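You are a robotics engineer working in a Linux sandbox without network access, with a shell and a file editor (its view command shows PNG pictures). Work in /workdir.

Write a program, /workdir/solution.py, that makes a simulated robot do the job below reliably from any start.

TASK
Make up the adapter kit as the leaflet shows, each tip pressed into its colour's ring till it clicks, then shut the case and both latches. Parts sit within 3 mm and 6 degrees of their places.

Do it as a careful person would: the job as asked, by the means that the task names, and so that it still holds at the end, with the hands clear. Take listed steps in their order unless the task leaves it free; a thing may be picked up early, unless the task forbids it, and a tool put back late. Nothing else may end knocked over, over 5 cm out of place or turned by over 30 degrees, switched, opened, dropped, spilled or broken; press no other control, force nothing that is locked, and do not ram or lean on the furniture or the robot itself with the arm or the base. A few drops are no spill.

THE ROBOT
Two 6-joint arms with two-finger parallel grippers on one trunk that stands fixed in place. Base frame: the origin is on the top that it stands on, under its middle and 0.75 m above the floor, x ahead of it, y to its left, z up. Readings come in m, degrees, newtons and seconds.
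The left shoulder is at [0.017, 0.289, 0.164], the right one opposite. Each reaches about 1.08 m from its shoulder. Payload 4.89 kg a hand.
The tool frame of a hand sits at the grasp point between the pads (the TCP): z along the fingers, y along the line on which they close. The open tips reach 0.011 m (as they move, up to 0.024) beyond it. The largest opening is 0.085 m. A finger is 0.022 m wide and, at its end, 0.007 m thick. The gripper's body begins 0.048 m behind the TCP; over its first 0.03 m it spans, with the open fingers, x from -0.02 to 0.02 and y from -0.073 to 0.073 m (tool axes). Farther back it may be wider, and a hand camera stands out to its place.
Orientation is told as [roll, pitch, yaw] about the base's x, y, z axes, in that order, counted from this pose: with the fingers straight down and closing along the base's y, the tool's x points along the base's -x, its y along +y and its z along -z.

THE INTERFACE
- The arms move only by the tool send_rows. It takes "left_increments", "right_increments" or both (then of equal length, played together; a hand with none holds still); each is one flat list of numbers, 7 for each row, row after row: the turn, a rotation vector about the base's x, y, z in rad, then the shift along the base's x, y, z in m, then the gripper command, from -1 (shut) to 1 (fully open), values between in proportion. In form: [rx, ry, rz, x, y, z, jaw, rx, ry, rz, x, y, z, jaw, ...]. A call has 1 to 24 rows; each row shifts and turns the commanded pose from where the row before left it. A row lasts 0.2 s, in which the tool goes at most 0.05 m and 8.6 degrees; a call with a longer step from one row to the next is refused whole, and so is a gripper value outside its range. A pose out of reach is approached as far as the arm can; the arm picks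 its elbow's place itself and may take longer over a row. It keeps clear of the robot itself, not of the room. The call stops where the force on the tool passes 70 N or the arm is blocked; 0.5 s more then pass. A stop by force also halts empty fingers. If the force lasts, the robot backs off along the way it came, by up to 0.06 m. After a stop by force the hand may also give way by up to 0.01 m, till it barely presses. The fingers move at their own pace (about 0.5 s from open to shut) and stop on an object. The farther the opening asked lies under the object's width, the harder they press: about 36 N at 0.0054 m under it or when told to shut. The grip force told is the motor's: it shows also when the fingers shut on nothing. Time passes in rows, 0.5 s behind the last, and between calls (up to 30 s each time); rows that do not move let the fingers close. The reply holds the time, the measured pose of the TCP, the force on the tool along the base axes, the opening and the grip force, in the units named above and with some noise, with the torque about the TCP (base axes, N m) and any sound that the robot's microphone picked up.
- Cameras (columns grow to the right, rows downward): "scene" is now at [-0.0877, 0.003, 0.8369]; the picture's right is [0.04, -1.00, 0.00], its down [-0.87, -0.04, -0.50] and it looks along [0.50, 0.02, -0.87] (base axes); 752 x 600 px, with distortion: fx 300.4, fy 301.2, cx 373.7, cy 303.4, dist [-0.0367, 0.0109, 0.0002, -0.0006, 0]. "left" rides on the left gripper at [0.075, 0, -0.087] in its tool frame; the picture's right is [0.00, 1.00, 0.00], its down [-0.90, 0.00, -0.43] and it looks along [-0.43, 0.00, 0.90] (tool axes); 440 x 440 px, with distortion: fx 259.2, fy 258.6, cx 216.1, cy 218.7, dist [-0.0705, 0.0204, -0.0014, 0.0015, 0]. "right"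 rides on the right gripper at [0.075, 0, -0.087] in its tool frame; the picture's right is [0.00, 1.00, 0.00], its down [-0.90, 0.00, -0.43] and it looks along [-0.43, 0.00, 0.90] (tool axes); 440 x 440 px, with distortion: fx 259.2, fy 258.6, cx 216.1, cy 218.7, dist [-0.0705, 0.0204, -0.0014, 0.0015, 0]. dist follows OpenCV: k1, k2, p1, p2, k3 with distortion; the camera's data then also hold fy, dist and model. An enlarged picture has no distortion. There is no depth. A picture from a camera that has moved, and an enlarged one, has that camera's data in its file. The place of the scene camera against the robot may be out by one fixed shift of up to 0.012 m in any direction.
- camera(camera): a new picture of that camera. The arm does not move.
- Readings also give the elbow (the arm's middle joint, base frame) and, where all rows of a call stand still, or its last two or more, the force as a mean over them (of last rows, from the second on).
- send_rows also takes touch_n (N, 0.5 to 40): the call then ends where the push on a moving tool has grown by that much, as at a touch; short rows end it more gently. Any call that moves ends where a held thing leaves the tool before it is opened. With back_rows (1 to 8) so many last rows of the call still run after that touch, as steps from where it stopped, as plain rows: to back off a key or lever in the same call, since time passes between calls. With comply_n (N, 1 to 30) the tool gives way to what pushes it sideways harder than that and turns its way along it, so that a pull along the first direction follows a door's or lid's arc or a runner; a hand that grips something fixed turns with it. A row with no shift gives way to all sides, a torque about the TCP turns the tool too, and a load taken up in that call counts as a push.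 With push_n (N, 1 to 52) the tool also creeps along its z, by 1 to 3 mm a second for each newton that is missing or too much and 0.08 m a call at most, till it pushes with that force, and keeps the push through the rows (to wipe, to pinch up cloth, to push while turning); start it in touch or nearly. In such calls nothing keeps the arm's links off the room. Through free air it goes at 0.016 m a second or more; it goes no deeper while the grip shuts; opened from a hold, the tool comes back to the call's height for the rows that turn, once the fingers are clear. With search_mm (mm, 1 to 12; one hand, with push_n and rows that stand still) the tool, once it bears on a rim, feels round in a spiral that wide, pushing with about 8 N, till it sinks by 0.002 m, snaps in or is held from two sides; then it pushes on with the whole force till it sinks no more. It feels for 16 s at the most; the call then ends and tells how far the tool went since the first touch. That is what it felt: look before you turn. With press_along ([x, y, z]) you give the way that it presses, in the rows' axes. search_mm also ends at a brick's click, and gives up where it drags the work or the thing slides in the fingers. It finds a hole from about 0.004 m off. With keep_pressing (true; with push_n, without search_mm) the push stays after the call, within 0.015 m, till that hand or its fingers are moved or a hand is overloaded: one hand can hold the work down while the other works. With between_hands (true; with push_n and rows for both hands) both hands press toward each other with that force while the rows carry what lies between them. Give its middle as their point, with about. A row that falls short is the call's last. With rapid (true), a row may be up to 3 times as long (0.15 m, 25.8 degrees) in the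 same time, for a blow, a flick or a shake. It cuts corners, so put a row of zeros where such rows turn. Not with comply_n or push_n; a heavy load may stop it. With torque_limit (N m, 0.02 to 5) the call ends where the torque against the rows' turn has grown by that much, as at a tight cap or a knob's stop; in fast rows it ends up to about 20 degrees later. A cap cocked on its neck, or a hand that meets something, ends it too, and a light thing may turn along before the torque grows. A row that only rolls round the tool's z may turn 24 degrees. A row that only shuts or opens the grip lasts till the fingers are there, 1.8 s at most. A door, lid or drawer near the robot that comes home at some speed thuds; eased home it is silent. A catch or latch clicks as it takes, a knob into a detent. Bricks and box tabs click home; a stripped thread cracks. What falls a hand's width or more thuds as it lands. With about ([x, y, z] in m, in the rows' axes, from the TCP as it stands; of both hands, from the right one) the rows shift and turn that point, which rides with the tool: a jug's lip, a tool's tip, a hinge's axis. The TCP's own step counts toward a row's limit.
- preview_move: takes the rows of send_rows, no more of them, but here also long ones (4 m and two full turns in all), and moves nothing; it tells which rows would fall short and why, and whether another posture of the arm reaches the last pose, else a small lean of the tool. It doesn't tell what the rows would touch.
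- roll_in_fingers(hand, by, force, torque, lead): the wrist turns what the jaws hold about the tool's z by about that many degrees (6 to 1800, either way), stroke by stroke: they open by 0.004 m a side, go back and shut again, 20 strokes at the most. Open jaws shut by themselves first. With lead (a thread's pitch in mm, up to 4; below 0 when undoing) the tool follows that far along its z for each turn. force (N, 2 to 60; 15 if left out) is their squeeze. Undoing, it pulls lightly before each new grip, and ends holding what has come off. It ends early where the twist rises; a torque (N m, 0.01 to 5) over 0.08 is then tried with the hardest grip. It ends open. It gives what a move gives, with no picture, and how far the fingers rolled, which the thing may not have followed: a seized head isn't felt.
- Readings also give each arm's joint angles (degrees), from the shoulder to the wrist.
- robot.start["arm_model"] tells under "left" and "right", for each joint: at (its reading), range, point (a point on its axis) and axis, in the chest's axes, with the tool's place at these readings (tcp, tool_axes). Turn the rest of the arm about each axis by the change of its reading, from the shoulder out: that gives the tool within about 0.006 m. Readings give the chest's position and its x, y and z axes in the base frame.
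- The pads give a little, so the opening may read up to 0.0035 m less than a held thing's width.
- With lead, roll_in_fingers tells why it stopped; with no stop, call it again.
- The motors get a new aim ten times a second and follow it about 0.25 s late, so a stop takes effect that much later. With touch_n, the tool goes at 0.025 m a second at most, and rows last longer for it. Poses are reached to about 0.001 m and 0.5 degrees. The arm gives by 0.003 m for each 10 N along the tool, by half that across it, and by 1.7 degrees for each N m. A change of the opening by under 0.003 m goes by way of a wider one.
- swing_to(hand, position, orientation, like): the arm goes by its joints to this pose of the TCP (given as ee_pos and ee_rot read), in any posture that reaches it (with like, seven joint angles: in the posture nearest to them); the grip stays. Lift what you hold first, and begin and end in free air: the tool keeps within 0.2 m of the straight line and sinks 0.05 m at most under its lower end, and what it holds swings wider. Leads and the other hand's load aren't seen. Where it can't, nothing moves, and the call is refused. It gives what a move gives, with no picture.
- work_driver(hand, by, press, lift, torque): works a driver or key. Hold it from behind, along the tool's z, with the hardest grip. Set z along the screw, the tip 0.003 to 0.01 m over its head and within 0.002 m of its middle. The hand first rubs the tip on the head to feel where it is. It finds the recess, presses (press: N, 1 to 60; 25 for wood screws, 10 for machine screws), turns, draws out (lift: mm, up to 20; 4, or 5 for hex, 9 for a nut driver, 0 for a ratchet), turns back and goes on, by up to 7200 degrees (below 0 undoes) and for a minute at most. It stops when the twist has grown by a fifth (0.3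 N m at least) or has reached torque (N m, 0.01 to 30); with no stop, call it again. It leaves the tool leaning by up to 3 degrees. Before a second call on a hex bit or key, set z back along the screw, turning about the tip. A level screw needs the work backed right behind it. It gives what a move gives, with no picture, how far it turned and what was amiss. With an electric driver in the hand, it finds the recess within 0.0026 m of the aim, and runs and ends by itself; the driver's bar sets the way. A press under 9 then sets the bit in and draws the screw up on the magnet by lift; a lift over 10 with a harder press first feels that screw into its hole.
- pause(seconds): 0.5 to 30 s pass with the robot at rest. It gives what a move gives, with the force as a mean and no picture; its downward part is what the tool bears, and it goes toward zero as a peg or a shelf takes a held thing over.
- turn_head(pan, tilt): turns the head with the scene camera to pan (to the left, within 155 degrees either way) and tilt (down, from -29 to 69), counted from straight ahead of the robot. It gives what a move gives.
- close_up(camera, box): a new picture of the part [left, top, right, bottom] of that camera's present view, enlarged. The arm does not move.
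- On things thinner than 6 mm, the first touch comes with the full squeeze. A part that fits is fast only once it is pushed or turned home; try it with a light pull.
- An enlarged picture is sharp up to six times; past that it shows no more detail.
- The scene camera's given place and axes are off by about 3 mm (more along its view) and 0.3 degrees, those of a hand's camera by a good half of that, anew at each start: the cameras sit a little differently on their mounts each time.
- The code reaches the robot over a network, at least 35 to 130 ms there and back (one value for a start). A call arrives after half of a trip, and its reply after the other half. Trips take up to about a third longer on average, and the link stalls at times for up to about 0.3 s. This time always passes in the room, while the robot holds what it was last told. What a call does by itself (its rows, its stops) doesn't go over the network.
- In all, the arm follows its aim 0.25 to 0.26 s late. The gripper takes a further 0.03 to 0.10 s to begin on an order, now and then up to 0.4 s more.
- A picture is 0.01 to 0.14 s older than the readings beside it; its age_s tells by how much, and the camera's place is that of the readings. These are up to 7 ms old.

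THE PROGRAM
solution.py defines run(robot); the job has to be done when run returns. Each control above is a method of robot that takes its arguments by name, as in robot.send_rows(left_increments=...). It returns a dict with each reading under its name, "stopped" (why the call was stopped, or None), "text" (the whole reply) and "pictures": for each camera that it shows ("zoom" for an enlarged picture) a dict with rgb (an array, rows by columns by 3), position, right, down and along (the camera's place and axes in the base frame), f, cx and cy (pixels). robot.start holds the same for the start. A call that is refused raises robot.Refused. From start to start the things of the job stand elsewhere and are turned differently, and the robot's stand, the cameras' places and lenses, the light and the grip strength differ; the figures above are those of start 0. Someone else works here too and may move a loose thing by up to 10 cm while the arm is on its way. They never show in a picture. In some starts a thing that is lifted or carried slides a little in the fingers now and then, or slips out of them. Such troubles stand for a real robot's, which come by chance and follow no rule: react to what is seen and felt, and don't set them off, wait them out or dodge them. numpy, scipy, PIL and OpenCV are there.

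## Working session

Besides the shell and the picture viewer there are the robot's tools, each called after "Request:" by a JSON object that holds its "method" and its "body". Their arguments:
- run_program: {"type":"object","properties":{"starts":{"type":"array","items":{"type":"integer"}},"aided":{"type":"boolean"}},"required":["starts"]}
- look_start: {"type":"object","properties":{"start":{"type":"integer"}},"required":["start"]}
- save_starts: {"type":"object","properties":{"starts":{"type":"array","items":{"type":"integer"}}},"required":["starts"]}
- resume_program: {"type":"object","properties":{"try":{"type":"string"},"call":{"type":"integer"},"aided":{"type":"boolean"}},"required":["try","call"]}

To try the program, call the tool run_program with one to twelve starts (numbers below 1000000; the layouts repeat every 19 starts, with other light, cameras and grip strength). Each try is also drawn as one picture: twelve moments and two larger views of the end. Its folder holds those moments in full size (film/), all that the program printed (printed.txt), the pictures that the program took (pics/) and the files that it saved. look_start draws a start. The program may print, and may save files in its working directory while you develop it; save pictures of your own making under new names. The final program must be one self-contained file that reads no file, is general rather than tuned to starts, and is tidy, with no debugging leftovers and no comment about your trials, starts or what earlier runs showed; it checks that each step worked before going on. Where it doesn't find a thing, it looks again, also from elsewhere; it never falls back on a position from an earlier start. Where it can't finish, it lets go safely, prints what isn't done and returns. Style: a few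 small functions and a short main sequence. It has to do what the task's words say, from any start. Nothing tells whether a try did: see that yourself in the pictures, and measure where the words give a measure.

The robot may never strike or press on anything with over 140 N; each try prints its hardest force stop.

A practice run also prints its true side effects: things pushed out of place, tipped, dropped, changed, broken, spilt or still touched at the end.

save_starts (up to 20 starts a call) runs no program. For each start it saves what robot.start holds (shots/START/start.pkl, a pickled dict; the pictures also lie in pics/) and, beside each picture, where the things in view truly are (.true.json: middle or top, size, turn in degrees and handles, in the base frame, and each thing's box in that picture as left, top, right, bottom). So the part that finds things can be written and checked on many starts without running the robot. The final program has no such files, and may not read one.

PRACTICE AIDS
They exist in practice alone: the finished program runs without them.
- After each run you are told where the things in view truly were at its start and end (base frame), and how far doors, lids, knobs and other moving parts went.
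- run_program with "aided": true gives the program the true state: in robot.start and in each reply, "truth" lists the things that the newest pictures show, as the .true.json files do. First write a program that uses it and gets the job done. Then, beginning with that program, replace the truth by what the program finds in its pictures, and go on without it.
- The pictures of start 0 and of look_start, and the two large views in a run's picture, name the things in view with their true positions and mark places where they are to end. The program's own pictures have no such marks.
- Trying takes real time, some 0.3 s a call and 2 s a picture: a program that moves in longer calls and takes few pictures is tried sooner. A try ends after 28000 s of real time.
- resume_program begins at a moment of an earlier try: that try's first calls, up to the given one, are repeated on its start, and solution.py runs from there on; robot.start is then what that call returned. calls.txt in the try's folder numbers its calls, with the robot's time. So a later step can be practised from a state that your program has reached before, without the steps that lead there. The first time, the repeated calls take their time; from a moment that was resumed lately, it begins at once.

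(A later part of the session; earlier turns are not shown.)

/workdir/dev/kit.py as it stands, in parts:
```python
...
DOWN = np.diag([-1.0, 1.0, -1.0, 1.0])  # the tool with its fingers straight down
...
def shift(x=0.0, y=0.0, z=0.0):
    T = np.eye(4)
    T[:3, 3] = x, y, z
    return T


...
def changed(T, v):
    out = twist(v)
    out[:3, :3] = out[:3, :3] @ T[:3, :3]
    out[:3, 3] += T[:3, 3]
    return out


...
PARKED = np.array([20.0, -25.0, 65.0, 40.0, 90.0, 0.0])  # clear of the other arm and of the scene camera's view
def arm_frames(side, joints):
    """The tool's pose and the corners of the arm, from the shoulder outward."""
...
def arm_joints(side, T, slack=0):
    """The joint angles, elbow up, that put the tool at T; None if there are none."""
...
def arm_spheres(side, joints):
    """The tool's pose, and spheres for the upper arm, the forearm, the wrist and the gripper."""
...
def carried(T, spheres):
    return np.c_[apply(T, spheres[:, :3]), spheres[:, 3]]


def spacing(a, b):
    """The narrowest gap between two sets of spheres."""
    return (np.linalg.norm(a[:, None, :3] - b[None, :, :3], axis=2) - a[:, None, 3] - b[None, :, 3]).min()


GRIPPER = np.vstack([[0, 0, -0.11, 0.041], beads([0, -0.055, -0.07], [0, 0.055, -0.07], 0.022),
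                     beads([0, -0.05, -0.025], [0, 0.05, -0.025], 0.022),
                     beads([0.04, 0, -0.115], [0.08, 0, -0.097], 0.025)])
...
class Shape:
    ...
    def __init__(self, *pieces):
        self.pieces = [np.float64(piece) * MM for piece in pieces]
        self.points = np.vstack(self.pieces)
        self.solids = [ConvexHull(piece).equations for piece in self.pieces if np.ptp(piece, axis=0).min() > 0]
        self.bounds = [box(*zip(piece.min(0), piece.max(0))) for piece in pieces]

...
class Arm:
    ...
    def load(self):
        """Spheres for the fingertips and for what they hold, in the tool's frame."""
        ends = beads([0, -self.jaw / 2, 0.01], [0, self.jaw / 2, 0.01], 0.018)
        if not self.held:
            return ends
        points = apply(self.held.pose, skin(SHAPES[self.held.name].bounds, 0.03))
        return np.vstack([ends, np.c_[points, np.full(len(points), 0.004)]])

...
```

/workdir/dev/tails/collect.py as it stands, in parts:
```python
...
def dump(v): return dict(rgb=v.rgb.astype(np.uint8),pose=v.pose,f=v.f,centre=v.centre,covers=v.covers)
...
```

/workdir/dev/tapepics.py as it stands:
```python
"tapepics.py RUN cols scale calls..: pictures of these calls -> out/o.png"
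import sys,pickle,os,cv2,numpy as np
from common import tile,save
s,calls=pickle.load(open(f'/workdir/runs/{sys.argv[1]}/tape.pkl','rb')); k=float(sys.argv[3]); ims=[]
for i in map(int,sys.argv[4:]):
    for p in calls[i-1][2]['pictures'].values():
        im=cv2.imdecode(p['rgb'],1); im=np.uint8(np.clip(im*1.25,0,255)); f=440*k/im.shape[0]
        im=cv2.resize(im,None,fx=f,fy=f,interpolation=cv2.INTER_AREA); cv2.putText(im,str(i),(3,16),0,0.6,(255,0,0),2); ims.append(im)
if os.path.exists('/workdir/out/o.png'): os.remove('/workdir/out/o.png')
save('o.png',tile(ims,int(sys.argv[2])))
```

```bash
cd /workdir/runs; cat > /workdir/dev/texts.py <<'EOF'
"python3 texts.py RUN calls...: the replies' text"
import sys,pickle
st,calls=pickle.load(open(f'/workdir/runs/{sys.argv[1]}/tape.pkl','rb'))
for k in map(int,sys.argv[2:]):
    n,a,r=calls[k-1]; side='left' if 'left_increments' in a else 'right'
    print(k,n,{x:(y if 'incr' not in x else len(y)//7) for x,y in a.items()}); print('   ',' | '.join(l for l in r['text'].splitlines() if not l.startswith(('right' if side=='left' else 'left','chest','head','truth')) and len(l)<600)[:1100])
EOF
python3 ../dev/texts.py 034_start28 362 381; python3 ../dev/texts.py 034_start35 116 243 337 338 339 340; python3 ../dev/texts.py 034_start20 387; awk '$1>=340 && $1<=470' 034_start28/log.txt | grep -v "^ *[0-9]* *[0-9]* *\(carry\|put_back\|in_hand\|move_part\|inspect\|press_in\|rate\)" | cut -c1-170
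```

```text
362 send_rows {'left_increments': 24}
    time: 873.4 | left_ee_pos: [0.1933, -0.1769, 0.2822] | left_ee_rot: [7.6, -8.2, 56.1] | left_wrist_force: [-0.2, 1.2, -0.7] | left_torque: [-0.02, -0.01, 0.01] | left_opening: 0.0123 | left_grasp_force: 25.1 | left_joint angles: [65.9, 21.4, 0.0, 71.8, 82.4, 92.9, 122.8] | left_elbow: [0.1154, 0.2732, 0.5605] | left hand out of reach, approached as far as the arm can: row 11 (row 11: the arm would meet the other arm; short by 0.008 m and 6.0 degrees) | left joints allow a turn about the tool's z of: [290.0, -50.0]
381 send_rows {'left_increments': 24, 'touch_n': 8}
    time: 969.7 | left_ee_pos: [0.2886, -0.143, 0.3413] | left_ee_rot: [0.0, 60.1, -104.8] | left_wrist_force: [0.5, 0.4, -0.1] | left_torque: [-0.04, 0.01, -0.02] | left_opening: 0.0121 | left_grasp_force: 25.0 | left_joint angles: [67.3, 54.6, 0.0, 15.5, 16.1, 121.9, -20.9] | left_elbow: [0.1864, 0.0959, 0.4084] | left hand out of reach, approached as far as the arm can: row 6 (row 6: the arm would meet the other arm; short by 0.007 m and 0.0 degrees) | left joints allow a turn about the tool's z of: [150.0, -190.0]
116 send_rows {'left_increments': 1}
    time: 279.0 | left_ee_pos: [0.4166, 0.4289, 0.0414] | left_ee_rot: [19.8, 45.0, -92.3] | left_wrist_force: [0.8, 0.3, 1.2] | left_mean force: [-0.11, -0.17, 0.46] | left_torque: [0.02, -0.07, -0.02] | left_opening: 0.0503 | left_grasp_force: 32.8 | left_joint angles: [3.1, 24.7, 0.0, 154.0, 205.1, 132.0, -107.7] | left_elbow: [0.2352, 0.3989, 0.5501] | left joints allow a turn about the tool's z of: [60.0, -280.0]
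243 send_rows {'left_increments': 1}
    time: 535.2 | left_ee_pos: [0.2136, 0.3829, 0.0373] | left_ee_rot: [-20.4, 45.2, -89.6] | left_wrist_force: [-0.1, -0.8, 0.7] | left_mean force: [-0.03, -0.04, 0.22] | left_torque: [0.0, 0.0, 0.01] | left_opening: 0.0256 | left_grasp_force: 33.6 | left_joint angles: [14.0, -1.2, 0.0, 148.9, 110.4, 123.9, -55.3] | left_elbow: [0.0473, 0.4133, 0.589] | left joints allow a turn about the tool's z of: [120.0, -230.0]
337 send_rows {'left_increments': 1}
    time: 698.7 | left_ee_pos: [0.1519, -0.2558, 0.0632] | left_ee_rot: [-0.1, -0.1, -173.6] | left_wrist_force: [-0.4, -0.3, -0.4] | left_torque: [0.02, -0.01, 0.0] | left_opening: 0.0262 | left_grasp_force: 0.0 | left_joint angles: [70.9, 34.1, 0.0, 88.4, 122.4, 89.9, -102.7] | left_elbow: [0.1301, 0.1913, 0.5161] | left joints allow a turn about the tool's z of: [0.0, -10.0]
338 send_rows {'left_increments': 11, 'touch_n': 3}
    time: 699.6 | left_ee_pos: [0.1511, -0.2564, 0.056] | left_ee_rot: [-0.1, -0.1, -173.6] | left_wrist_force: [-0.5, 1.2, 0.9] | left_torque: [-0.03, 0.0, -0.01] | left_opening: 0.0262 | left_grasp_force: 0.1 | left_joint angles: [71.0, 34.7, 0.0, 88.6, 123.2, 89.9, -102.6] | left_elbow: [0.1334, 0.1908, 0.5104] | left hand out of reach, approached as far as the arm can: row 2 (row 2: the arm would meet the other arm; short by 0.003 m and 0.0 degrees) | left joints allow a turn about the tool's z of: [0.0, -10.0]
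339 send_rows {'left_increments': 1}
    time: 700.4 | left_ee_pos: [0.1511, -0.2563, 0.0561] | left_ee_rot: [-0.1, -0.1, -173.6] | left_wrist_force: [0.2, 0.2, -0.3] | left_mean force: [-0.32, 0.41, -0.09] | left_torque: [-0.02, 0.01, 0.0] | left_opening: 0.0262 | left_grasp_force: 0.0 | left_joint angles: [71.0, 34.7, 0.0, 88.6, 123.2, 89.9, -102.6] | left_elbow: [0.1342, 0.1886, 0.5144] | left joints allow a turn about the tool's z of: [0.0, -10.0]
340 send_rows {'left_increments': 4}
    time: 701.1 | left_ee_pos: [0.1512, -0.2563, 0.062] | left_ee_rot: [-0.1, -0.1, -173.6] | left_wrist_force: [0.4, 0.5, -0.4] | left_torque: [-0.01, 0.02, 0.02] | left_opening: 0.0262 | left_grasp_force: 0.1 | left_joint angles: [71.0, 34.2, 0.0, 88.3, 122.4, 89.9, -102.6] | left_elbow: [0.13, 0.1924, 0.515] | left hand out of reach, approached as far as the arm can: row 1 (row 1: the arm would meet the other arm; short by 0.009 m and 0.0 degrees) | left joints allow a turn about the tool's z of: [0.0, -10.0]
387 send_rows {'right_increments': 1}
    time: 771.2 | right_ee_pos: [0.2987, -0.1191, 0.0392] | right_ee_rot: [0.3, 60.0, 90.9] | right_wrist_force: [-0.2, 0.4, 0.6] | right_mean force: [-0.06, 0.03, 0.04] | right_torque: [-0.02, -0.01, 0.03] | right_opening: 0.0001 | right_grasp_force: 32.1 | right_joint angles: [51.3, 31.1, 0.0, 105.9, 83.8, 123.2, -22.4] | right_elbow: [0.1936, -0.2432, 0.5289] | right joints allow a turn about the tool's z of: [190.0, -150.0]
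 340  807 recognise .. -> ((0.557,white,[351.6 -192.9 21.9 y180 t90],..),0.216) 
 340  807     found white 0.56 truth-belief [0.3, 0.9, 0.1] tilt 90/90 yaw 0.0/180
 340  807 set_down (_,right,white,_) -> None 
 340  807 choose (_,white) -> (Plan(right 5.9+3.3+1.8 p30 w12 o26),True) 
 340  807 next_move (_,(white)) -> (white,Plan(right 5.9+3.3+1.8 p30 w12 o26),True) 
 342  813     fit shows white [-0.6, 0.2, 0.0] [0.0, -0.0, -0.4] [0.55] truth-belief [0.3, 0.9, 0.1] tilt 90/90 yaw 0.0/180
 344  817     play r 11 {'touch_n': 3} True miss [-0.5, -0.4, 0.3] F [-0.6, 0.0, -0.3] open 0.0259
 344  817 lower (right,[351.5 -217.4 39.4 y90 t120],3) -> 0.0 
 346  819 take (_,white,Plan(right 5.9+3.3+1.8 p30 w12 o26)) -> None 
 349  827     fit line_up case [-0.3, 0.1, 0.0] [-0.0, -0.0, -0.3] [0.72] truth-belief [0.5, 0.3] yaw 166.0/166.1
 349  827     hand white [0.0, 0.0, 0.0] truth-belief [-0.8, 0.8, -0.1] tilt 2/0 yaw 16.0/-14
 351  832     send_rows {'touch_n': 10} stopped: None ['heard: snap']
 351  832     play r 16 {'touch_n': 10} True miss [0.2, -0.0, 3.9] F [-0.4, -1.9, 6.0] open 0.0124
 351  832 lower (right,[385.8 105.9 55.2 y166 t150],10) -> 0.001 
 354  835     fit shows white [-0.1, -0.2, 0.7] [-0.4, 0.2, 0.0] [0.52] truth-belief [0.0, 0.3, 0.7] tilt 1/0 yaw 16.0/-14
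 354  835 seat_part (_,right,white,_) -> None 
 354  835 pack (_,..) -> None 74s
 354  835 choose (_,green) -> (None,False) 8s
 354  835 choose (_,black) -> (Plan(left 2.7+2.6+1.7 p45 w12 o17),True) 10s
 354  835 next_move (_,..) -> (black,Plan(left 2.7+2.6+1.7 p45 w12 o17),True) 18s
 357  863     fit shows black [0.6, -0.2, -0.0] [0.0, 0.0, -1.2] [0.67] 
 359  867     play l 11 {'touch_n': 3} True miss [0.0, -0.4, 0.2] F [-0.6, 0.0, -0.4] open 0.0173
 359  867 lower (left,[289.2 -138.5 40.9 y-104 t135],3) -> 0.0 
 361  870 take (_,black,Plan(left 2.7+2.6+1.7 p45 w12 o17)) -> None 
 362  873     play l 56 {} False miss [-0.6, -335.2, 172.5] F [-0.2, 1.2, -0.7] open 0.0123
 362  873 seat_part (_,left,black,_) TROUBLE the left arm was stopped on its way
 363  882     play l 6 {'touch_n': 8} True miss [0.1, -1.7, 0.3] F [-0.2, 0.3, -1.0] open 0.0123
 365  887     send_rows {'touch_n': 2.5} stopped: stopped in row 13 (left hand): the force on the tool changed by as much as was asked []
 365  887     play l 13 {'touch_n': 2.5} False miss [-0.2, 0.6, 2.9] F [-0.6, -0.1, 0.7] open 0.0123
 365  887 lower (left,[289.1 -138.9 41.1 y-104 t135],2.5) -> -0.0 
 369  904     play l 30 {'touch_n': 8} True miss [0.8, 0.0, -1.2] F [0.3, -0.6, 0.4] open 0.0172
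 372  920     play l 27 {'touch_n': 8} True miss [-0.5, 1.1, 0.9] F [-0.1, -0.1, -0.6] open 0.0172
 373  920 recognise .. -> ((0.699,black,[293.6 -120.5 21.5 y0 t0],..),0.362) 
 373  920     found black 0.7 
 373  920 set_down (_,left,black,_) -> None 
 373  920 choose (_,green) -> (None,False) 8s
 373  920 choose (_,black) -> (Plan(left 4.5+3.3+2.3 p60 w12 o17),True) 13s
 373  920 next_move (_,..) -> (black,Plan(left 4.5+3.3+2.3 p60 w12 o17),True) 21s
 375  952     play l 26 {'touch_n': 8} True miss [0.1, 0.5, -0.2] F [0.7, -0.6, -0.5] open 0.0172
 376  952     fit shows black [0.3, -0.3, 0.0] [-0.0, 0.0, -0.2] [0.57] 
 378  956     play l 11 {'touch_n': 3} True miss [0.0, 0.5, 0.3] F [0.4, 0.1, -0.4] open 0.0172
 378  956 lower (left,[287.9 -142.1 37.6 y75 t120],3) -> 0.0 
 380  958 take (_,black,Plan(left 4.5+3.3+2.3 p60 w12 o17)) -> None 
 381  970     play l 25 {'touch_n': 8} False miss [90.4, -301.4, 234.9] F [0.5, 0.4, -0.1] open 0.0121
 381  970 seat_part (_,left,black,_) TROUBLE the left arm was stopped on its way
 382  984     play l 11 {'touch_n': 8} True miss [0.0, -2.1, 0.8] F [-0.2, 0.1, 1.1] open 0.0121
 384  988     send_rows {'touch_n': 2.5} stopped: stopped in row 13 (left hand): the force on the tool changed by as much as was asked []
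 384  988     play l 13 {'touch_n': 2.5} False miss [0.1, 0.1, 2.8] F [0.3, 0.2, -0.4] open 0.0121
 384  988 lower (left,[288.0 -141.6 38.0 y75 t120],2.5) -> -0.0 
 387  994     play l 4 {'touch_n': 8} True miss [-0.2, -0.4, -0.4] F [-0.5, 0.5, 0.0] open 0.0172
 390 1009     play l 27 {'touch_n': 8} True miss [-0.3, 1.0, -0.1] F [-0.6, -0.4, -0.5] open 0.0172
 391 1009 recognise .. -> ((0.702,black,[294.1 -120.0 21.5 y80 t0],..),0.676) 
 391 1009     found black 0.7 
 391 1009 set_down (_,left,black,_) -> None 
 391 1009 choose (_,green) -> (None,False) 7s
 391 1009 choose (_,black) -> (Plan(left 4.8+13.1+1.7 p45 w12 o17),True) 35s
 391 1009 choose (_,green) -> (None,False) 7s
 391 1009 choose (_,teal) -> (Plan(left 0.7+0.9+2.0 p10 w12 o17),True) 
 391 1009 next_move (_,..) -> (teal,Plan(left 0.7+0.9+2.0 p10 w12 o17),True) 51s
 392 1045     play l 14 {'touch_n': 8} True miss [-0.1, -0.2, 0.6] F [0.0, -0.8, 0.1] open 0.0172
 393 1045     fit shows teal [-0.3, 0.4, 0.0] [0.0, 0.0, 0.9] [0.6] truth-belief [0.2, 0.5, 0.5] tilt 0/0 yaw -123.0/149
 395 1048     play l 11 {'touch_n': 3} True miss [0.5, 0.2, -0.0] F [0.1, 0.8, 0.3] open 0.0172
 395 1048 lower (left,[203.1 -269.5 38.3 y149 t170],3) -> -0.0 
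 397 1051 take (_,teal,Plan(left 0.7+0.9+2.0 p10 w12 o17)) -> None 
 398 1079     play l 18 {'touch_n': 8} True miss [-0.5, 0.8, -0.2] F [0.8, -0.7, -0.2] open 0.0126
 399 1079     fit line_up case [-0.1, -0.1, -0.0] [0.0, -0.0, -0.1] [0.76] truth-belief [0.5, 0.3] yaw 166.0/166.1
 399 1079     hand teal [0.0, 0.0, 0.0] truth-belief [0.1, 0.3, -0.1] tilt 0/0 yaw 164.0/76
 401 1084     send_rows {'touch_n': 10} stopped: stopped in row 16 (left hand): the force on the tool changed by as much as was asked ['heard: snap']
 401 1084     play l 16 {'touch_n': 10} False miss [0.1, 0.3, 3.1] F [-0.1, -0.2, 1.1] open 0.0126
 401 1084 lower (left,[226.7 147.0 47.1 y76 t170],10) -> 0.0 
 404 1087     fit shows teal [0.1, 0.2, 0.0] [1.0, 0.0, 0.0] [0.61] truth-belief [0.7, 0.5, 0.7] tilt 0/0 yaw 163.0/76
 404 1087 seat_part (_,left,teal,_) -> None 
 404 1087 choose (_,green) -> (None,False) 7s
 404 1087 choose (_,black) -> (Plan(left 4.8+13.1+1.9 p45 w12 o17),True) 34s
 404 1087 choose (_,green) -> (None,False) 7s
 404 1087 choose (_,blue) -> (Plan(right 0.7+0.9+2.2 p10 w12 o20),True) 4s
 404 1087 next_move (_,(black,green,blue,purple)) -> (blue,Plan(right 0.7+0.9+2.2 p10 w12 o20),True) 51s
 405 1140     play l 13 {'touch_n': 8} True miss [0.9, -1.0, 0.4] F [0.8, 1.1, 1.3] open 0.0199
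 406 1167     play r 20 {'touch_n': 8} True miss [-0.2, -0.8, -0.7] F [0.5, -0.2, -0.9] open 0.0202
 407 1167     fit shows blue [-0.5, -0.1, 0.0] [0.0, 0.0, -0.7] [0.53] truth-belief [0.2, 0.3, 0.5] tilt 0/0 yaw -77.0/107
 409 1171     play r 11 {'touch_n': 3} True miss [0.1, -0.3, -0.2] F [0.3, -0.5, 0.8] open 0.0202
 409 1171 lower (right,[199.4 -189.0 38.3 y137 t170],3) -> -0.0 
 411 1173 take (_,blue,Plan(right 0.7+0.9+2.2 p10 w12 o20)) -> None 
 413 1203     play r 41 {'touch_n': 8} True miss [-0.4, -0.9, -0.3] F [-0.2, 0.3, -1.3] open 0.0119
 414 1203     fit line_up case [-0.5, -0.2, -0.0] [-0.0, -0.0, -0.4] [0.83] truth-belief [0.5, 0.3] yaw 166.0/166.1
 414 1203     hand blue [0.0, 0.0, 0.0] truth-belief [0.6, 0.7, -0.2] tilt 0/0 yaw 133.0/-14
 416 1208     send_rows {'touch_n': 10} stopped: None ['heard: snap']
 416 1208     play r 16 {'touch_n': 10} True miss [0.2, 0.1, 2.9] F [0.9, 2.4, 5.1] open 0.0119
 416 1208 lower (right,[253.3 138.8 46.9 y-14 t170],10) -> -0.0 
 419 1211     fit shows blue [0.2, 0.0, 1.0] [-0.1, -0.8, 0.0] [0.73] truth-belief [0.4, -0.2, 0.7] tilt 0/0 yaw 133.0/-14
 419 1211 seat_part (_,right,blue,_) -> None 
 419 1211 choose (_,green) -> (None,False) 7s
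 419 1211 choose (_,black) -> (Plan(left 4.8+13.1+1.9 p45 w12 o17),True) 35s
 419 1211 choose (_,green) -> (None,False) 7s
 419 1211 choose (_,purple) -> (Plan(left 0.8+1.7+1.1 p0 w12 o26),True) 
 419 1211 next_move (_,(black,green,purple)) -> (purple,Plan(left 0.8+1.7+1.1 p0 w12 o26),True) 51s
 420 1270     play r 20 {'touch_n': 8} True miss [0.1, -0.1, 0.1] F [-0.1, 0.6, 0.3] open 0.0202
 421 1302     play l 21 {'touch_n': 8} True miss [-0.0, -1.0, 0.3] F [-0.5, 0.0, 0.3] open 0.0259
 422 1302     fit shows purple [0.1, -0.2, 0.0] [-0.0, 0.0, 0.9] [0.45] truth-belief [0.6, -0.1, 0.5] tilt 0/0 yaw -146.0/0
 424 1306     play l 11 {'touch_n': 3} True miss [0.3, -0.3, 0.4] F [-0.1, -0.2, 0.3] open 0.0259
 424 1306 lower (left,[209.4 -219.9 40.3 y-180 t180],3) -> 0.0 
 426 1308 take (_,purple,Plan(left 0.8+1.7+1.1 p0 w12 o26)) -> None 
 427 1340     play l 22 {'touch_n': 8} True miss [-0.1, 0.1, 0.0] F [-0.1, -0.7, 0.2] open 0.0123
 428 1340     fit line_up case [-0.1, -0.1, -0.0] [-0.0, -0.0, -0.1] [0.83] truth-belief [0.5, 0.3] yaw 166.0/166.1
 428 1340     hand purple [0.0, 0.0, 0.0] truth-belief [0.5, -0.2, 0.1] tilt 0/0 yaw -161.0/-14
 430 1345     send_rows {'touch_n': 10} stopped: None ['heard: snap']
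 430 1345     play l 16 {'touch_n': 10} True miss [-0.1, 0.2, 3.3] F [-1.8, 1.1, 7.9] open 0.0123
 430 1345 lower (left,[277.1 132.9 49.5 y166 t180],10) -> 0.0 
 433 1348     fit shows purple [-0.3, -0.1, 1.1] [0.4, 1.3, 0.0] [0.63] truth-belief [0.2, 0.0, 0.7] tilt 1/0 yaw -160.0/-14
 433 1348 seat_part (_,left,purple,_) -> None 
 433 1348 choose (_,green) -> (None,False) 7s
 433 1348 choose (_,black) -> (Plan(left 4.8+13.1+1.8 p45 w12 o17),True) 37s
 433 1348 choose (_,green) -> (None,False) 7s
 433 1348 next_move (_,(black,green)) -> (black,Plan(left 4.8+13.1+1.8 p45 w12 o17),True) 51s
 435 1412     play l 26 {'touch_n': 8} True miss [-1.1, -0.2, 0.4] F [0.7, -0.1, 0.2] open 0.017
 436 1412     fit shows black [0.5, -0.2, -0.0] [0.0, 0.0, 1.0] [0.68] 
 438 1415     play l 11 {'touch_n': 3} True miss [0.5, 0.2, -0.5] F [-0.2, 0.1, 0.9] open 0.017
 438 1415 lower (left,[290.5 -140.4 40.9 y-100 t135],3) -> -0.001 
 440 1418 take (_,black,Plan(left 4.8+13.1+1.8 p45 w12 o17)) -> None 
 443 1452     play l 49 {'touch_n': 8} True miss [0.4, -0.2, 0.6] F [0.6, 0.3, 0.6] open 0.0121
 444 1452     fit line_up case [0.6, 0.6, 0.0] [0.0, 0.0, 0.0] [0.75] truth-belief [0.5, 0.3] yaw 166.0/166.1
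 444 1452     hand black [0.0, 0.0, 0.0] 
 446 1457     send_rows {'touch_n': 10} stopped: stopped in row 16 (left hand): the force on the tool changed by as much as was asked ['heard: snap']
 446 1457     play l 16 {'touch_n': 10} False miss [0.2, 0.2, 3.0] F [-0.1, -0.1, 0.3] open 0.0121
 446 1457 lower (left,[195.6 163.7 49.3 y16 t135],10) -> 0.0 
 449 1459     fit shows black [0.1, 0.5, 0.2] [0.7, 0.0, -0.0] [0.71] 
 449 1459 seat_part (_,left,black,_) -> None 
 449 1459 choose (_,green) -> (None,False) 7s
 449 1459 choose (_,green) -> (None,False) 7s
 449 1459 choose (_,green) -> (None,False) 7s
 449 1459 next_move (_,(green)) -> (None,None,False) 20s
 449 1459 choose (_,green) -> (None,False) 8s
 449 1459 choose (_,green) -> (Plan(right 14.2+2.3+1.2 p101 w24 o38),False) 14s
 449 1459 tip_lid (_,(green),_) -> False 22s
 449 1459 choose (_,green) -> (Plan(right 7.7+3.3+1.8 p145 w12 o17),False) 10s
 449 1459 choose (_,green) -> (Plan(left 4.6+6.9+1.0 p30 w12 o17),False) 32s
 449 1459 choose (_,green) -> (None,False) 5s
 450 1504     play l 11 {'touch_n': 8} True miss [-0.9, 0.1, -0.1] F [-0.6, 0.8, -0.6] open 0.0001
 452 1507     play l 11 {'touch_n': 3} True miss [0.2, -0.8, -0.0] F [-0.3, -0.5, 0.7] open 0.0001
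 452 1507 lower (left,[430.5 17.6 31.2 y-14 t180],3) -> -0.0 
 454 1515     play l 30 {'touch_n': 15} True miss [-0.6, 0.2, -0.7] F [0.2, 0.3, -0.6] open 0.0001
 456 1543     play l 23 {'touch_n': 8} True miss [-1.0, 0.8, -0.1] F [-0.5, -0.3, 0.7] open 0.0001
 462 1543 look_over (_) -> None 4s
 462 1543 push_case (_,_) -> True 52s
 462 1543 choose (_,green) -> (Plan(left 4.6+9.5+1.0 p30 w12 o17),False) 29s
 462 1543 next_move (_,(green)) -> (green,Plan(left 4.6+9.5+1.0 p30 w12 o17),False) 29s
 464 1606     play l 25 {'touch_n': 8} True miss [0.2, -0.2, 0.3] F [-0.2, 0.0, 1.1] open 0.0164
 465 1606     fit shows green [0.3, 0.7, 0.0] [-0.0, -0.0, -0.5] [0.64] 
 467 1610     play l 11 {'touch_n': 3} True miss [-0.3, -0.5, -0.6] F [-0.7, 0.8, 0.6] open 0.0164
 467 1610 lower (left,[396.2 -87.5 25.2 y-94 t120],3) -> -0.001 
 469 1612 take (_,green,Plan(left 4.6+9.5+1.0 p30 w12 o17)) -> None 
```

```bash
cd /workdir/runs; awk '$1>=368 && $1<=440' 034_start20/log.txt | grep -v "^ *[0-9]* *[0-9]* *\(carry\|put_back\|in_hand\|move_part\|inspect\|press_in\|rate\)" | cut -c1-170 | head -70;  awk '$1>=100 && $1<=275' 034_start35/log.txt | grep  "next_move\|take\|found\|set_down" | cut -c1-170; awk '$1>=330' 034_start35/log.txt | grep  "next_move\|take\|found\|set_down" | cut -c1-170 | head -12
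```

```text
 369  736     play l 11 {'touch_n': 3} True miss [0.0, -0.0, 0.2] F [-0.2, -0.1, 0.3] open 0.026
 369  736 lower (left,[152.8 -236.6 27.9 y2 t180],3) -> 0.0 
 371  738 take (_,purple,Plan(left 1.4+1.5+0.9 p90 w12 o26)) -> None 
 375  751     send_rows {'touch_n': 2.5} stopped: stopped in row 13 (left hand): the force on the tool changed by as much as was asked []
 375  751     play l 13 {'touch_n': 2.5} False miss [-0.4, -0.5, 2.4] F [0.1, 0.1, -0.3] open 0.0121
 375  751 lower (left,[297.7 -141.2 44.1 y-90 t180],2.5) -> -0.001 
 381  756 recognise .. -> ((0.72,purple,[298.7 -140.2 21.9 y87 t90],..),0.323) 
 381  756     found purple 0.72 truth-belief [-0.7, 0.2, 0.1] tilt 90/90 yaw -180.0/87
 381  756 set_down (_,left,purple,_) -> None 
 381  756 choose (_,purple) -> (Plan(right 3.2+3.3+1.6 p30 w12 o26),True) 
 381  756 next_move (_,(blue,purple)) -> (purple,Plan(right 3.2+3.3+1.6 p30 w12 o26),True) 
 384  767     fit shows purple [-0.5, 0.8, 0.0] [0.0, 0.0, 0.2] [0.62] truth-belief [-0.7, 0.2, 0.1] tilt 90/90 yaw -180.0/87
 386  770     play r 11 {'touch_n': 3} True miss [0.2, 0.1, -0.1] F [0.5, 0.6, -0.2] open 0.0261
 386  770 lower (right,[298.5 -119.2 39.4 y-89 t120],3) -> -0.0 
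 393  777 recognise .. -> ((0.0,purple,[298.1 -139.8 23.1 y-91 t91],..),0.0) 
 393  777 take (_,purple,Plan(right 3.2+3.3+1.6 p30 w12 o26)) TROUBLE the fingers did not get hold of the purple
 400  782 look_over (_) -> None 3s
 404  793 recognise .. -> ((0.0,purple,[298.5 -138.4 24.9 y-0 t1],..),0.0) 
 408  800 recognise .. -> ((0.661,purple,[208.9 -120.0 21.9 y26 t90],..),0.274) 
 408  800     found purple 0.66 truth-belief [-0.1, -0.6, 0.1] tilt 90/90 yaw 27.0/26
 408  800 survey (_,(blue,purple)) -> None 
 408  800 find_again (_,(blue,purple)) -> None 8s
 408  800 choose (_,purple) -> (Plan(right 3.2+3.5+1.6 p30 w12 o26),True) 
 408  800 next_move (_,(blue,purple)) -> (purple,Plan(right 3.2+3.5+1.6 p30 w12 o26),True) 
 410  807     fit shows purple [-0.2, -0.3, 0.0] [0.0, 0.0, 0.3] [0.56] truth-belief [-0.1, -0.6, 0.1] tilt 90/90 yaw 27.0/26
 412  810     play r 11 {'touch_n': 3} True miss [-0.1, -0.4, 0.0] F [0.6, -0.4, 0.3] open 0.0258
 412  810 lower (right,[199.6 -101.1 39.4 y-64 t120],3) -> 0.0 
 414  813 take (_,purple,Plan(right 3.2+3.5+1.6 p30 w12 o26)) -> None 
 416  817     fit line_up case [0.6, -0.3, 0.0] [-0.0, 0.0, -0.1] [0.8] truth-belief [-0.2, 0.0] yaw -87.0/-87.3
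 416  817     hand purple [0.0, 0.0, 0.0] truth-belief [0.1, -0.8, -0.0] tilt 0/0 yaw 132.0/138
 418  822     send_rows {'touch_n': 10} stopped: stopped in row 16 (right hand): the force on the tool changed by as much as was asked ['heard: snap']
 418  822     play r 16 {'touch_n': 10} False miss [0.4, -0.0, 3.7] F [-0.1, 0.6, 1.2] open 0.0124
 418  822 lower (right,[256.8 95.3 51.0 y-42 t150],10) -> 0.001 
 421  824     fit shows purple [0.2, 0.0, -0.7] [-0.0, -0.1, 0.0] [0.65] truth-belief [0.1, -0.1, 0.7] tilt 1/0 yaw 131.0/138
 421  824 seat_part (_,right,purple,_) -> None 
 421  824 choose (_,blue) -> (Plan(left 0.6+0.6+2.3 p0 w12 o26),True) 
 421  824 next_move (_,(blue)) -> (blue,Plan(left 0.6+0.6+2.3 p0 w12 o26),True) 
 424  832     fit shows blue [-0.3, -0.7, 0.0] [0.0, 0.0, -0.3] [0.51] truth-belief [0.3, -0.2, 0.5] tilt 0/0 yaw -7.0/-1
 426  836     play l 11 {'touch_n': 3} True miss [-0.7, 0.9, 1.3] F [1.5, 0.1, -0.3] open 0.0262
 426  836 lower (left,[152.7 128.2 36.8 y134 t180],3) -> 0.001 
 428  838 take (_,blue,Plan(left 0.6+0.6+2.3 p0 w12 o26)) -> None 
 430  840     fit line_up case [-0.3, -0.2, -0.0] [-0.0, 0.0, 0.1] [0.81] truth-belief [-0.2, 0.0] yaw -87.0/-87.3
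 430  840     hand blue [0.0, 0.0, 0.0] truth-belief [-0.0, 0.6, -0.4] tilt 1/0 yaw -49.0/-87
 432  845     send_rows {'touch_n': 10} stopped: stopped in row 16 (left hand): the force on the tool changed by as much as was asked ['heard: snap']
 432  845     play l 16 {'touch_n': 10} False miss [0.3, -0.0, 3.0] F [-0.4, -0.5, -0.2] open 0.0123
 432  845 lower (left,[245.0 82.3 46.8 y93 t180],10) -> 0.0 
 435  847     fit shows blue [-0.3, 0.3, 0.5] [0.8, -0.1, -0.0] [0.73] truth-belief [-0.1, -0.1, 0.7] tilt 0/0 yaw -49.0/-87
 435  847 seat_part (_,left,blue,_) -> None 
 435  847 pack (_,..) -> None 24s
 435  847 pack (_,..) -> None 
 438  855     play l 11 {'touch_n': 3} True miss [0.5, -0.7, 0.1] F [0.0, -0.5, 0.6] open 0.0001
 438  855 lower (left,[536.4 133.8 194.2 y-177 t180],3) -> 0.0 
 103  226 take (_,lead,Plan(right 0.6+0.8+1.5 p0 w33 o47)) -> None 
 110  236 next_move (_,(brick)) -> (brick,Plan(left 11.4+3.6+1.8 p48 w48 o56),False) 39s
 122  285     found brick 0.68 truth-belief [0.9, -0.0, -0.1] tilt 0/0 yaw -92.0/88
 122  285 take (_,brick,Plan(left 11.4+3.6+1.8 p48 w48 o56)) TROUBLE the fingers did not get hold of the brick
 122  285 next_move (_,(brick)) -> (brick,Plan(left 11.4+4.7+1.9 p48 w48 o56),False) 38s
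 129  328 take (_,brick,Plan(left 11.4+4.7+1.9 p48 w48 o56)) -> None 
 139  347     found brick 0.66 truth-belief [0.4, -0.6, -0.1] tilt 0/0 yaw -135.0/45
 139  347 set_down (_,left,brick,_) -> None 
 139  347 next_move (_,(brick)) -> (brick,Plan(left 0.4+0.7+2.0 p0 w46 o60),True) 
 145  360 take (_,brick,Plan(left 0.4+0.7+2.0 p0 w46 o60)) -> None 
 152  370 next_move (_,(UK,EU)) -> (UK,Plan(left 1.1+0.6+1.6 p0 w34 o48),True) 
 158  380 take (_,UK,Plan(left 1.1+0.6+1.6 p0 w34 o48)) -> None 
 165  389 next_move (_,(EU)) -> (EU,Plan(left 1.1+0.7+1.6 p0 w34 o48),True) 
 171  399 take (_,EU,Plan(left 1.1+0.7+1.6 p0 w34 o48)) -> None 
 178  410 next_move (_,(US,AU)) -> (US,Plan(left 0.5+2.1+1.0 p20 w38 o52),False) 
 184  424 take (_,US,Plan(left 0.5+2.1+1.0 p20 w38 o52)) -> None 
 193  438     found US 0.74 truth-belief [0.7, -0.6, -0.0] tilt 0/0 yaw -180.0/180
 193  438 set_down (_,left,US,_) -> None 3s
 193  438 next_move (_,(US,AU)) -> (US,Plan(left 1.1+0.6+1.6 p0 w34 o48),True) 
 200  454 take (_,US,Plan(left 1.1+0.6+1.6 p0 w34 o48)) -> None 
 207  464 next_move (_,(AU)) -> (AU,Plan(right 0.4+1.4+0.8 p0 w38 o52),False) 
 214  480 take (_,AU,Plan(right 0.4+1.4+0.8 p0 w38 o52)) -> None 
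 223  493     found AU 0.78 truth-belief [0.0, -0.6, 0.6] tilt 0/0 yaw 0.0/-0
 223  493 set_down (_,right,AU,_) -> None 
 223  493 next_move (_,(AU)) -> (AU,Plan(left 1.1+0.6+1.5 p0 w34 o48),True) 
 230  511 take (_,AU,Plan(left 1.1+0.6+1.5 p0 w34 o48)) -> None 
 238  523 next_move (_,(car plug)) -> (car plug,Plan(left 11.2+2.8+1.9 p48 w23 o37),False) 5s
 249  541     found car plug 0.67 truth-belief [0.0, 0.2, 0.5] tilt 0/0 yaw -90.0/-90
 249  541 take (_,car plug,Plan(left 11.2+2.8+1.9 p48 w23 o37)) TROUBLE the fingers did not get hold of the car plug
 249  541 next_move (_,(car plug)) -> (car plug,Plan(right 10.3+2.4+1.2 p20 w24 o38),False) 10s
 257  568 take (_,car plug,Plan(right 10.3+2.4+1.2 p20 w24 o38)) -> None 
 266  581     found car plug 0.7 truth-belief [0.0, -0.4, 0.5] tilt 0/0 yaw -45.0/-45
 266  581 set_down (_,right,car plug,_) -> None 
 266  581 next_move (_,(car plug)) -> (car plug,Plan(left 1.2+0.6+1.7 p0 w23 o37),True) 
 273  596 take (_,car plug,Plan(left 1.2+0.6+1.7 p0 w23 o37)) -> None 
 334  692 next_move (_,(yellow,white)) -> (white,Plan(left 1.5+1.9+0.9 p90 w12 o26),False) 
 344  710     found white 0.58 truth-belief [-0.2, -0.5, 0.0] tilt 90/90 yaw -83.0/96
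 344  710 take (_,white,Plan(left 1.5+1.9+0.9 p90 w12 o26)) TROUBLE the fingers did not get hold of the white
 344  710 next_move (_,(yellow,white)) -> (white,Plan(left 1.2+2.0+1.8 p105 w12 o26),False) 
 351  729 take (_,white,Plan(left 1.2+2.0+1.8 p105 w12 o26)) -> None 
 360  742     found white 0.66 truth-belief [0.3, -0.6, 0.0] tilt 90/90 yaw 0.0/-180
 360  742 set_down (_,left,white,_) -> None 
 360  742 next_move (_,(yellow,white)) -> (white,Plan(left 3.2+3.3+1.5 p30 w12 o26),True) 
 366  752 take (_,white,Plan(left 3.2+3.3+1.5 p30 w12 o26)) -> None 
 374  766 next_move (_,(yellow)) -> (yellow,Plan(right 0.6+0.7+2.5 p0 w12 o26),True) 
 381  781 take (_,yellow,Plan(right 0.6+0.7+2.5 p0 w12 o26)) -> None 
 389  795 next_move (_,..) -> (black,Plan(left 0.6+0.8+2.0 p0 w12 o26),True) 
```

```bash
cd /workdir/dev; cat > blocked.py <<'EOF'
"model spacing at every reply of the given runs; lists the blocked ones"
import sys,pickle,glob,re
from kit import *
def pose(r,side):
    T=shift(*r[side+'_ee_pos']); T[:3,:3]=Rotation.from_euler('xyz',r[side+'_ee_rot'],degrees=True).as_matrix(); return T@DOWN
out=[]
for f in sorted(sum([glob.glob(f'/workdir/runs/{p}/tape.pkl') for p in sys.argv[1:]],[])):
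    try: st,calls=pickle.load(open(f,'rb'))
    except Exception as e: continue
    prev=st
    for k,(n,a,r) in enumerate(calls):
        if n!='send_rows': continue
        side='left' if 'left_increments' in a else 'right'; oth='right' if side=='left' else 'left'
        rows=np.reshape(a[side+'_increments'],(-1,7)); T=pose(prev,side); qo=arm_joints(oth,pose(r,oth),12)
        m=re.search(r'row (\d+): ([^;)]*)',r['text']) if 'out of reach' in r['text'] else None
        if qo is None: prev=r; continue
        O=arm_spheres(oth,qo)[1:]; 
        for i,row in enumerate(rows):
            T=changed(T,np.r_[row[3:6],row[:3]]); q=arm_joints(side,T,12)
            if m and i+1>int(m[1]): break
            if q is None: continue
            S=arm_spheres(side,q)[1:]
            M=np.array([[spacing(x,y) for y in O] for x in S])
            bad=bool(m and i+1==int(m[1]))
            if M.min()<0.07 or bad: out.append((f.split('/')[-2],k+1,i+1,side,q,qo,bad,m[2] if bad else '',M))
        prev=r
pickle.dump(out,open('/workdir/runs/off/blocked.pkl','wb'))
for o in out:
    if o[6]: print(o[0],o[1],o[2],o[3],o[4].round(0),o[5].round(0),o[7],round(o[8].min(),4),np.unravel_index(o[8].argmin(),(4,4)))
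ok=[o for o in out if not o[6]]
print(len(ok))
for o in sorted(ok,key=lambda o:o[8].min())[:40]: print('ok',o[0],o[1],o[2],o[3],o[4].round(0),round(o[8].min(),4),[int(x) for x in np.unravel_index(o[8].argmin(),(4,4))])
EOF
export OMP_NUM_THREADS=1; ls ../runs/*/tape.pkl | wc -l; time python3 blocked.py '034*' '033*' '031*' '032*'
```

```text
54
034_start28 362 11 left [ 65.  21.  72.  82.  92. 116.] [ 20. -25.  65.  40.  90.  -0.] the arm would meet the other arm 0.0384 (np.int64(2), np.int64(3))
034_start28 381 6 left [ 67.  55.  13.  15. 122. -21.] [ 20. -25.  65.  40.  90.  -0.] the arm would meet the other arm 0.0192 (np.int64(2), np.int64(3))
034_start35 338 2 left [  71.   35.   89.  124.   90. -103.] [ 20. -25.  65.  40.  90.  -0.] the arm would meet the other arm 0.0395 (np.int64(3), np.int64(0))
034_start35 340 1 left [  71.   34.   88.  121.   90. -103.] [ 20. -25.  65.  40.  90.  -0.] the arm would meet the other arm 0.0399 (np.int64(3), np.int64(0))
3577
ok 034_start35 255 11 right [ 65.  58.  47.  96.  72. 153.] 0.0263 [3, 0]
ok 034_start35 256 1 right [ 65.  58.  47.  97.  72. 153.] 0.0267 [3, 0]
ok 034_start35 255 10 right [ 65.  58.  47.  96.  72. 153.] 0.0274 [3, 0]
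ok 034_start35 255 9 right [ 65.  58.  47.  96.  72. 153.] 0.0285 [3, 0]
ok 034_start35 255 8 right [ 65.  58.  46.  96.  72. 153.] 0.0296 [3, 0]
ok 034_start35 255 7 right [ 65.  58.  46.  96.  72. 153.] 0.0307 [3, 0]
ok 034_start35 255 6 right [ 65.  58.  46.  95.  72. 153.] 0.0318 [3, 0]
ok 031_start9 116 20 left [ 60.  30.  55.  64. 113.  10.] 0.0326 [2, 3]
ok 034_start35 255 5 right [ 65.  58.  46.  95.  72. 153.] 0.0332 [3, 0]
ok 034_start28 382 1 left [ 67.  54.  19.  23. 124. -19.] 0.0348 [2, 3]
ok 031_start9 116 19 left [ 57.  28.  53.  61. 112.  10.] 0.0361 [2, 3]
ok 034_start35 255 4 right [ 65.  58.  45.  95.  72. 153.] 0.0367 [3, 0]
ok 031_start4 56 15 right [ 65.  45.  65. 117.  76. -17.] 0.037 [3, 0]
ok 031_start7 235 1 left [ 70.  52.  59. 112.  90. -60.] 0.037 [3, 0]
ok 034_start35 257 1 right [ 64.  58.  46.  95.  72. 153.] 0.0373 [3, 0]
ok 032_start0 44 18 left [ 65.  31.  83. 123.  77.  -9.] 0.0375 [3, 0]
ok 031_start4 56 14 right [ 65.  45.  65. 116.  76.  -9.] 0.0376 [3, 0]
ok 031_start15 211 11 right [70. 67. 29. 96. 90. -8.] 0.0376 [3, 0]
ok 031_start9 407 3 left [ 71.  22.  88. 110.  90.  65.] 0.0376 [3, 0]
ok 031_start4 56 16 right [ 65.  45.  66. 118.  77. -24.] 0.0376 [3, 0]
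ok 031_start15 375 1 left [ 61.  47.  74. 102.  60.  56.] 0.0377 [3, 0]
ok 031_start13 76 16 left [68. 48. 44. 84. 85.  7.] 0.0379 [3, 0]
ok 031_start0 44 18 left [ 65.  31.  83. 124.  77.  -9.] 0.0379 [3, 0]
ok 031_start15 211 10 right [70. 67. 29. 96. 90. -8.] 0.038 [3, 0]
ok 032_start0 44 19 left [ 65.  31.  82. 123.  77. -16.] 0.038 [3, 0]
ok 031_start9 97 8 left [67. 40. 68. 92. 94. 98.] 0.0381 [3, 0]
ok 032_start0 44 17 left [ 65.  31.  83. 124.  77.  -1.] 0.0381 [3, 0]
ok 031_start1 739 8 left [ 66.  44.  67. 118.  80. -20.] 0.0381 [3, 0]
ok 031_start13 76 17 left [68. 48. 43. 83. 84. 14.] 0.0382 [3, 0]
ok 034_start26 161 11 left [ 70.  52.  60. 112.  90. -61.] 0.0384 [3, 0]
ok 031_start15 211 9 right [70. 67. 29. 96. 90. -8.] 0.0384 [3, 0]
ok 031_start1 697 8 left [ 67.  45.  64. 114.  81. -26.] 0.0384 [3, 0]
ok 031_start0 44 19 left [ 65.  31.  82. 123.  77. -16.] 0.0384 [3, 0]
ok 031_start1 739 9 left [ 66.  45.  66. 116.  81. -27.] 0.0384 [3, 0]
ok 031_start1 697 9 left [ 66.  44.  65. 116.  80. -19.] 0.0385 [3, 0]
ok 031_start0 44 17 left [ 65.  31.  83. 124.  77.  -1.] 0.0386 [3, 0]
ok 034_start26 162 1 left [ 70.  52.  60. 112.  90. -61.] 0.0386 [3, 0]
ok 031_start9 97 9 left [67. 40. 67. 91. 94. 90.] 0.0386 [3, 0]
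ok 032_start33 208 1 left [ 66.  43.  78. 120.  71. -93.] 0.0386 [3, 0]
ok 031_start12 344 1 left [ 66.  43.  83. 139.  82. 146.] 0.0387 [3, 0]
real	1m17.424s
user	1m11.489s
sys	0m1.128s
```

```bash
cd /workdir/dev; cat > /tmp/b2.py <<'EOF'
import sys; sys.path.insert(0,'/workdir/dev')
import pickle,kit
from kit import *
out=pickle.load(open('/workdir/runs/off/blocked.pkl','rb'))
print(arm_frames('right',PARKED)[0][:3].round(3)); print(GRIPPER.round(3))
def pair(a,b):
    D=np.linalg.norm(a[:, None, :3] - b[None, :, :3], axis=2) - a[:, None, 3] - b[None, :, 3]; i,j=np.unravel_index(D.argmin(),D.shape); return round(D.min(),4),int(i),int(j)
rows=[]
for o in out:
    if o[8].min()>0.06: continue
    side=o[3]; oth='right' if side=='left' else 'left'
    T,*S=arm_spheres(side,o[4]); To,*O=arm_spheres(oth,o[5])
    d=pair(S[3],O[0]); pro=pair(carried(T,np.array([[-0.034,0,-0.105,0.022]])),O[0]); tip=pair(np.vstack(S),carried(To,np.array([[0,0,0.005,0.018]])))
    rows.append((o[0],o[1],o[2],o[6],d,pro,tip,pair(S[2],O[3])))
for r in rows:
    if r[3]: print('BAD',r)
for key in (4,5,6):
    print(key)
    for r in sorted([r for r in rows if not r[3]],key=lambda r:r[key][0])[:12]: print(r)
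EOF
OMP_NUM_THREADS=1 python3 /tmp/b2.py | sed 's/np.float64//g'
```

```text
[[-0.94  -0.342  0.     0.176]
 [-0.342  0.94   0.    -0.235]
 [-0.     0.    -1.     0.607]]
[[ 0.     0.    -0.11   0.041]
 [ 0.    -0.055 -0.07   0.022]
 [ 0.    -0.018 -0.07   0.022]
 [ 0.     0.018 -0.07   0.022]
 [ 0.     0.055 -0.07   0.022]
 [ 0.    -0.05  -0.025  0.022]
 [ 0.    -0.017 -0.025  0.022]
 [ 0.     0.017 -0.025  0.022]
 [ 0.     0.05  -0.025  0.022]
 [ 0.04   0.    -0.115  0.025]
 [ 0.06   0.    -0.106  0.025]
 [ 0.08   0.    -0.097  0.025]]
BAD ('034_start28', 362, 11, True, ((0.1367), 11, 14), ((0.24), 0, 14), ((0.0165), 48, 0), ((0.0384), 6, 8))
BAD ('034_start28', 381, 6, True, ((0.2243), 1, 14), ((0.2373), 0, 13), ((0.0218), 43, 0), ((0.0192), 4, 5))
BAD ('034_start35', 338, 2, True, ((0.0395), 0, 9), ((0.0266), 0, 10), ((0.2372), 48, 0), ((0.2629), 9, 6))
BAD ('034_start35', 340, 1, True, ((0.0399), 0, 9), ((0.0265), 0, 10), ((0.2194), 48, 0), ((0.245), 9, 6))
4
('034_start35', 255, 11, False, ((0.0263), 5, 1), ((0.1138), 0, 4), ((0.2709), 33, 0), ((0.2896), 4, 8))
('034_start35', 256, 1, False, ((0.0267), 5, 1), ((0.1144), 0, 4), ((0.2712), 33, 0), ((0.2901), 4, 8))
('034_start35', 255, 10, False, ((0.0274), 5, 1), ((0.1144), 0, 4), ((0.2703), 33, 0), ((0.2882), 4, 8))
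('034_start35', 255, 9, False, ((0.0285), 5, 1), ((0.115), 0, 4), ((0.2697), 33, 0), ((0.2868), 4, 8))
('034_start35', 255, 8, False, ((0.0296), 5, 1), ((0.1156), 0, 4), ((0.2692), 33, 0), ((0.2853), 4, 8))
('034_start35', 255, 7, False, ((0.0307), 5, 1), ((0.1162), 0, 4), ((0.2685), 34, 0), ((0.2839), 4, 8))
('034_start35', 255, 6, False, ((0.0318), 5, 1), ((0.1169), 0, 4), ((0.2678), 34, 0), ((0.2825), 4, 8))
('034_start35', 255, 5, False, ((0.0332), 5, 1), ((0.1176), 0, 5), ((0.2665), 43, 0), ((0.2807), 4, 8))
('034_start35', 255, 4, False, ((0.0367), 5, 1), ((0.119), 0, 5), ((0.2623), 43, 0), ((0.2763), 4, 8))
('031_start4', 56, 15, False, ((0.037), 8, 4), ((0.1072), 0, 5), ((0.2099), 43, 0), ((0.224), 9, 8))
('031_start7', 235, 1, False, ((0.037), 5, 1), ((0.0445), 0, 4), ((0.2459), 34, 0), ((0.2893), 3, 5))
('034_start35', 257, 1, False, ((0.0373), 5, 1), ((0.1195), 0, 5), ((0.2622), 43, 0), ((0.2762), 4, 8))
5
('032_start29', 256, 1, False, ((0.0389), 0, 5), ((0.0241), 0, 5), ((0.2282), 34, 0), ((0.2655), 3, 5))
('032_start29', 256, 2, False, ((0.0399), 0, 5), ((0.0247), 0, 5), ((0.2186), 35, 0), ((0.2505), 3, 5))
('032_start29', 253, 1, False, ((0.0403), 0, 5), ((0.0251), 0, 5), ((0.2178), 35, 0), ((0.2493), 3, 5))
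('032_start29', 255, 1, False, ((0.0395), 0, 5), ((0.0251), 0, 4), ((0.2369), 34, 0), ((0.2802), 3, 5))
('032_start29', 254, 3, False, ((0.0401), 0, 5), ((0.0252), 0, 5), ((0.2272), 34, 0), ((0.2631), 3, 5))
('032_start29', 254, 2, False, ((0.0403), 0, 5), ((0.0253), 0, 5), ((0.2242), 35, 0), ((0.2581), 3, 5))
('032_start29', 254, 4, False, ((0.04), 0, 5), ((0.0254), 0, 5), ((0.2301), 34, 0), ((0.2681), 3, 5))
('032_start29', 254, 1, False, ((0.0407), 0, 5), ((0.0256), 0, 5), ((0.2208), 35, 0), ((0.2531), 3, 5))
('032_start29', 254, 5, False, ((0.0402), 0, 5), ((0.0258), 0, 5), ((0.233), 34, 0), ((0.2731), 3, 5))
('032_start29', 254, 11, False, ((0.0409), 0, 5), ((0.0259), 0, 4), ((0.239), 34, 0), ((0.2831), 3, 5))
('034_start35', 339, 1, False, ((0.0388), 0, 9), ((0.0259), 0, 10), ((0.2344), 48, 0), ((0.26), 9, 6))
('032_start29', 254, 6, False, ((0.0403), 0, 5), ((0.026), 0, 5), ((0.2342), 34, 0), ((0.2751), 3, 5))
6
('034_start28', 362, 10, False, ((0.1324), 11, 14), ((0.2294), 0, 14), ((0.0165), 48, 0), ((0.0396), 6, 8))
('034_start28', 362, 9, False, ((0.1299), 11, 14), ((0.2181), 0, 14), ((0.019), 48, 0), ((0.0424), 6, 8))
('034_start28', 362, 8, False, ((0.1273), 8, 10), ((0.2061), 0, 14), ((0.024), 48, 0), ((0.0467), 6, 8))
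('031_start9', 116, 21, False, ((0.2225), 1, 9), ((0.2846), 0, 8), ((0.0277), 43, 0), ((0.0466), 4, 7))
('031_start9', 116, 20, False, ((0.2599), 5, 10), ((0.3273), 0, 9), ((0.0278), 43, 0), ((0.0326), 4, 8))
('034_start28', 362, 7, False, ((0.1137), 8, 10), ((0.1934), 0, 14), ((0.031), 48, 0), ((0.0508), 5, 8))
('034_start28', 356, 17, False, ((0.2188), 11, 8), ((0.3212), 0, 13), ((0.0312), 43, 0), ((0.047), 4, 6))
('034_start28', 382, 1, False, ((0.2218), 1, 13), ((0.2368), 0, 8), ((0.0341), 43, 0), ((0.0348), 4, 5))
('034_start28', 441, 8, False, ((0.2636), 11, 9), ((0.3368), 0, 13), ((0.0349), 43, 0), ((0.0507), 4, 7))
('034_start28', 356, 16, False, ((0.2539), 11, 9), ((0.3571), 0, 13), ((0.0361), 43, 0), ((0.0436), 4, 7))
('031_start16', 33, 8, False, ((0.2841), 5, 7), ((0.3658), 0, 7), ((0.0366), 43, 0), ((0.0453), 4, 7))
('033_start9', 82, 17, False, ((0.1516), 5, 9), ((0.2379), 0, 8), ((0.0371), 43, 0), ((0.0545), 4, 7))
```

```bash
cd /workdir/dev; python3 tapepics.py 034_start47 4 0.6 212 214 223 225 251 253 341 343
```

```text
(no output)
```

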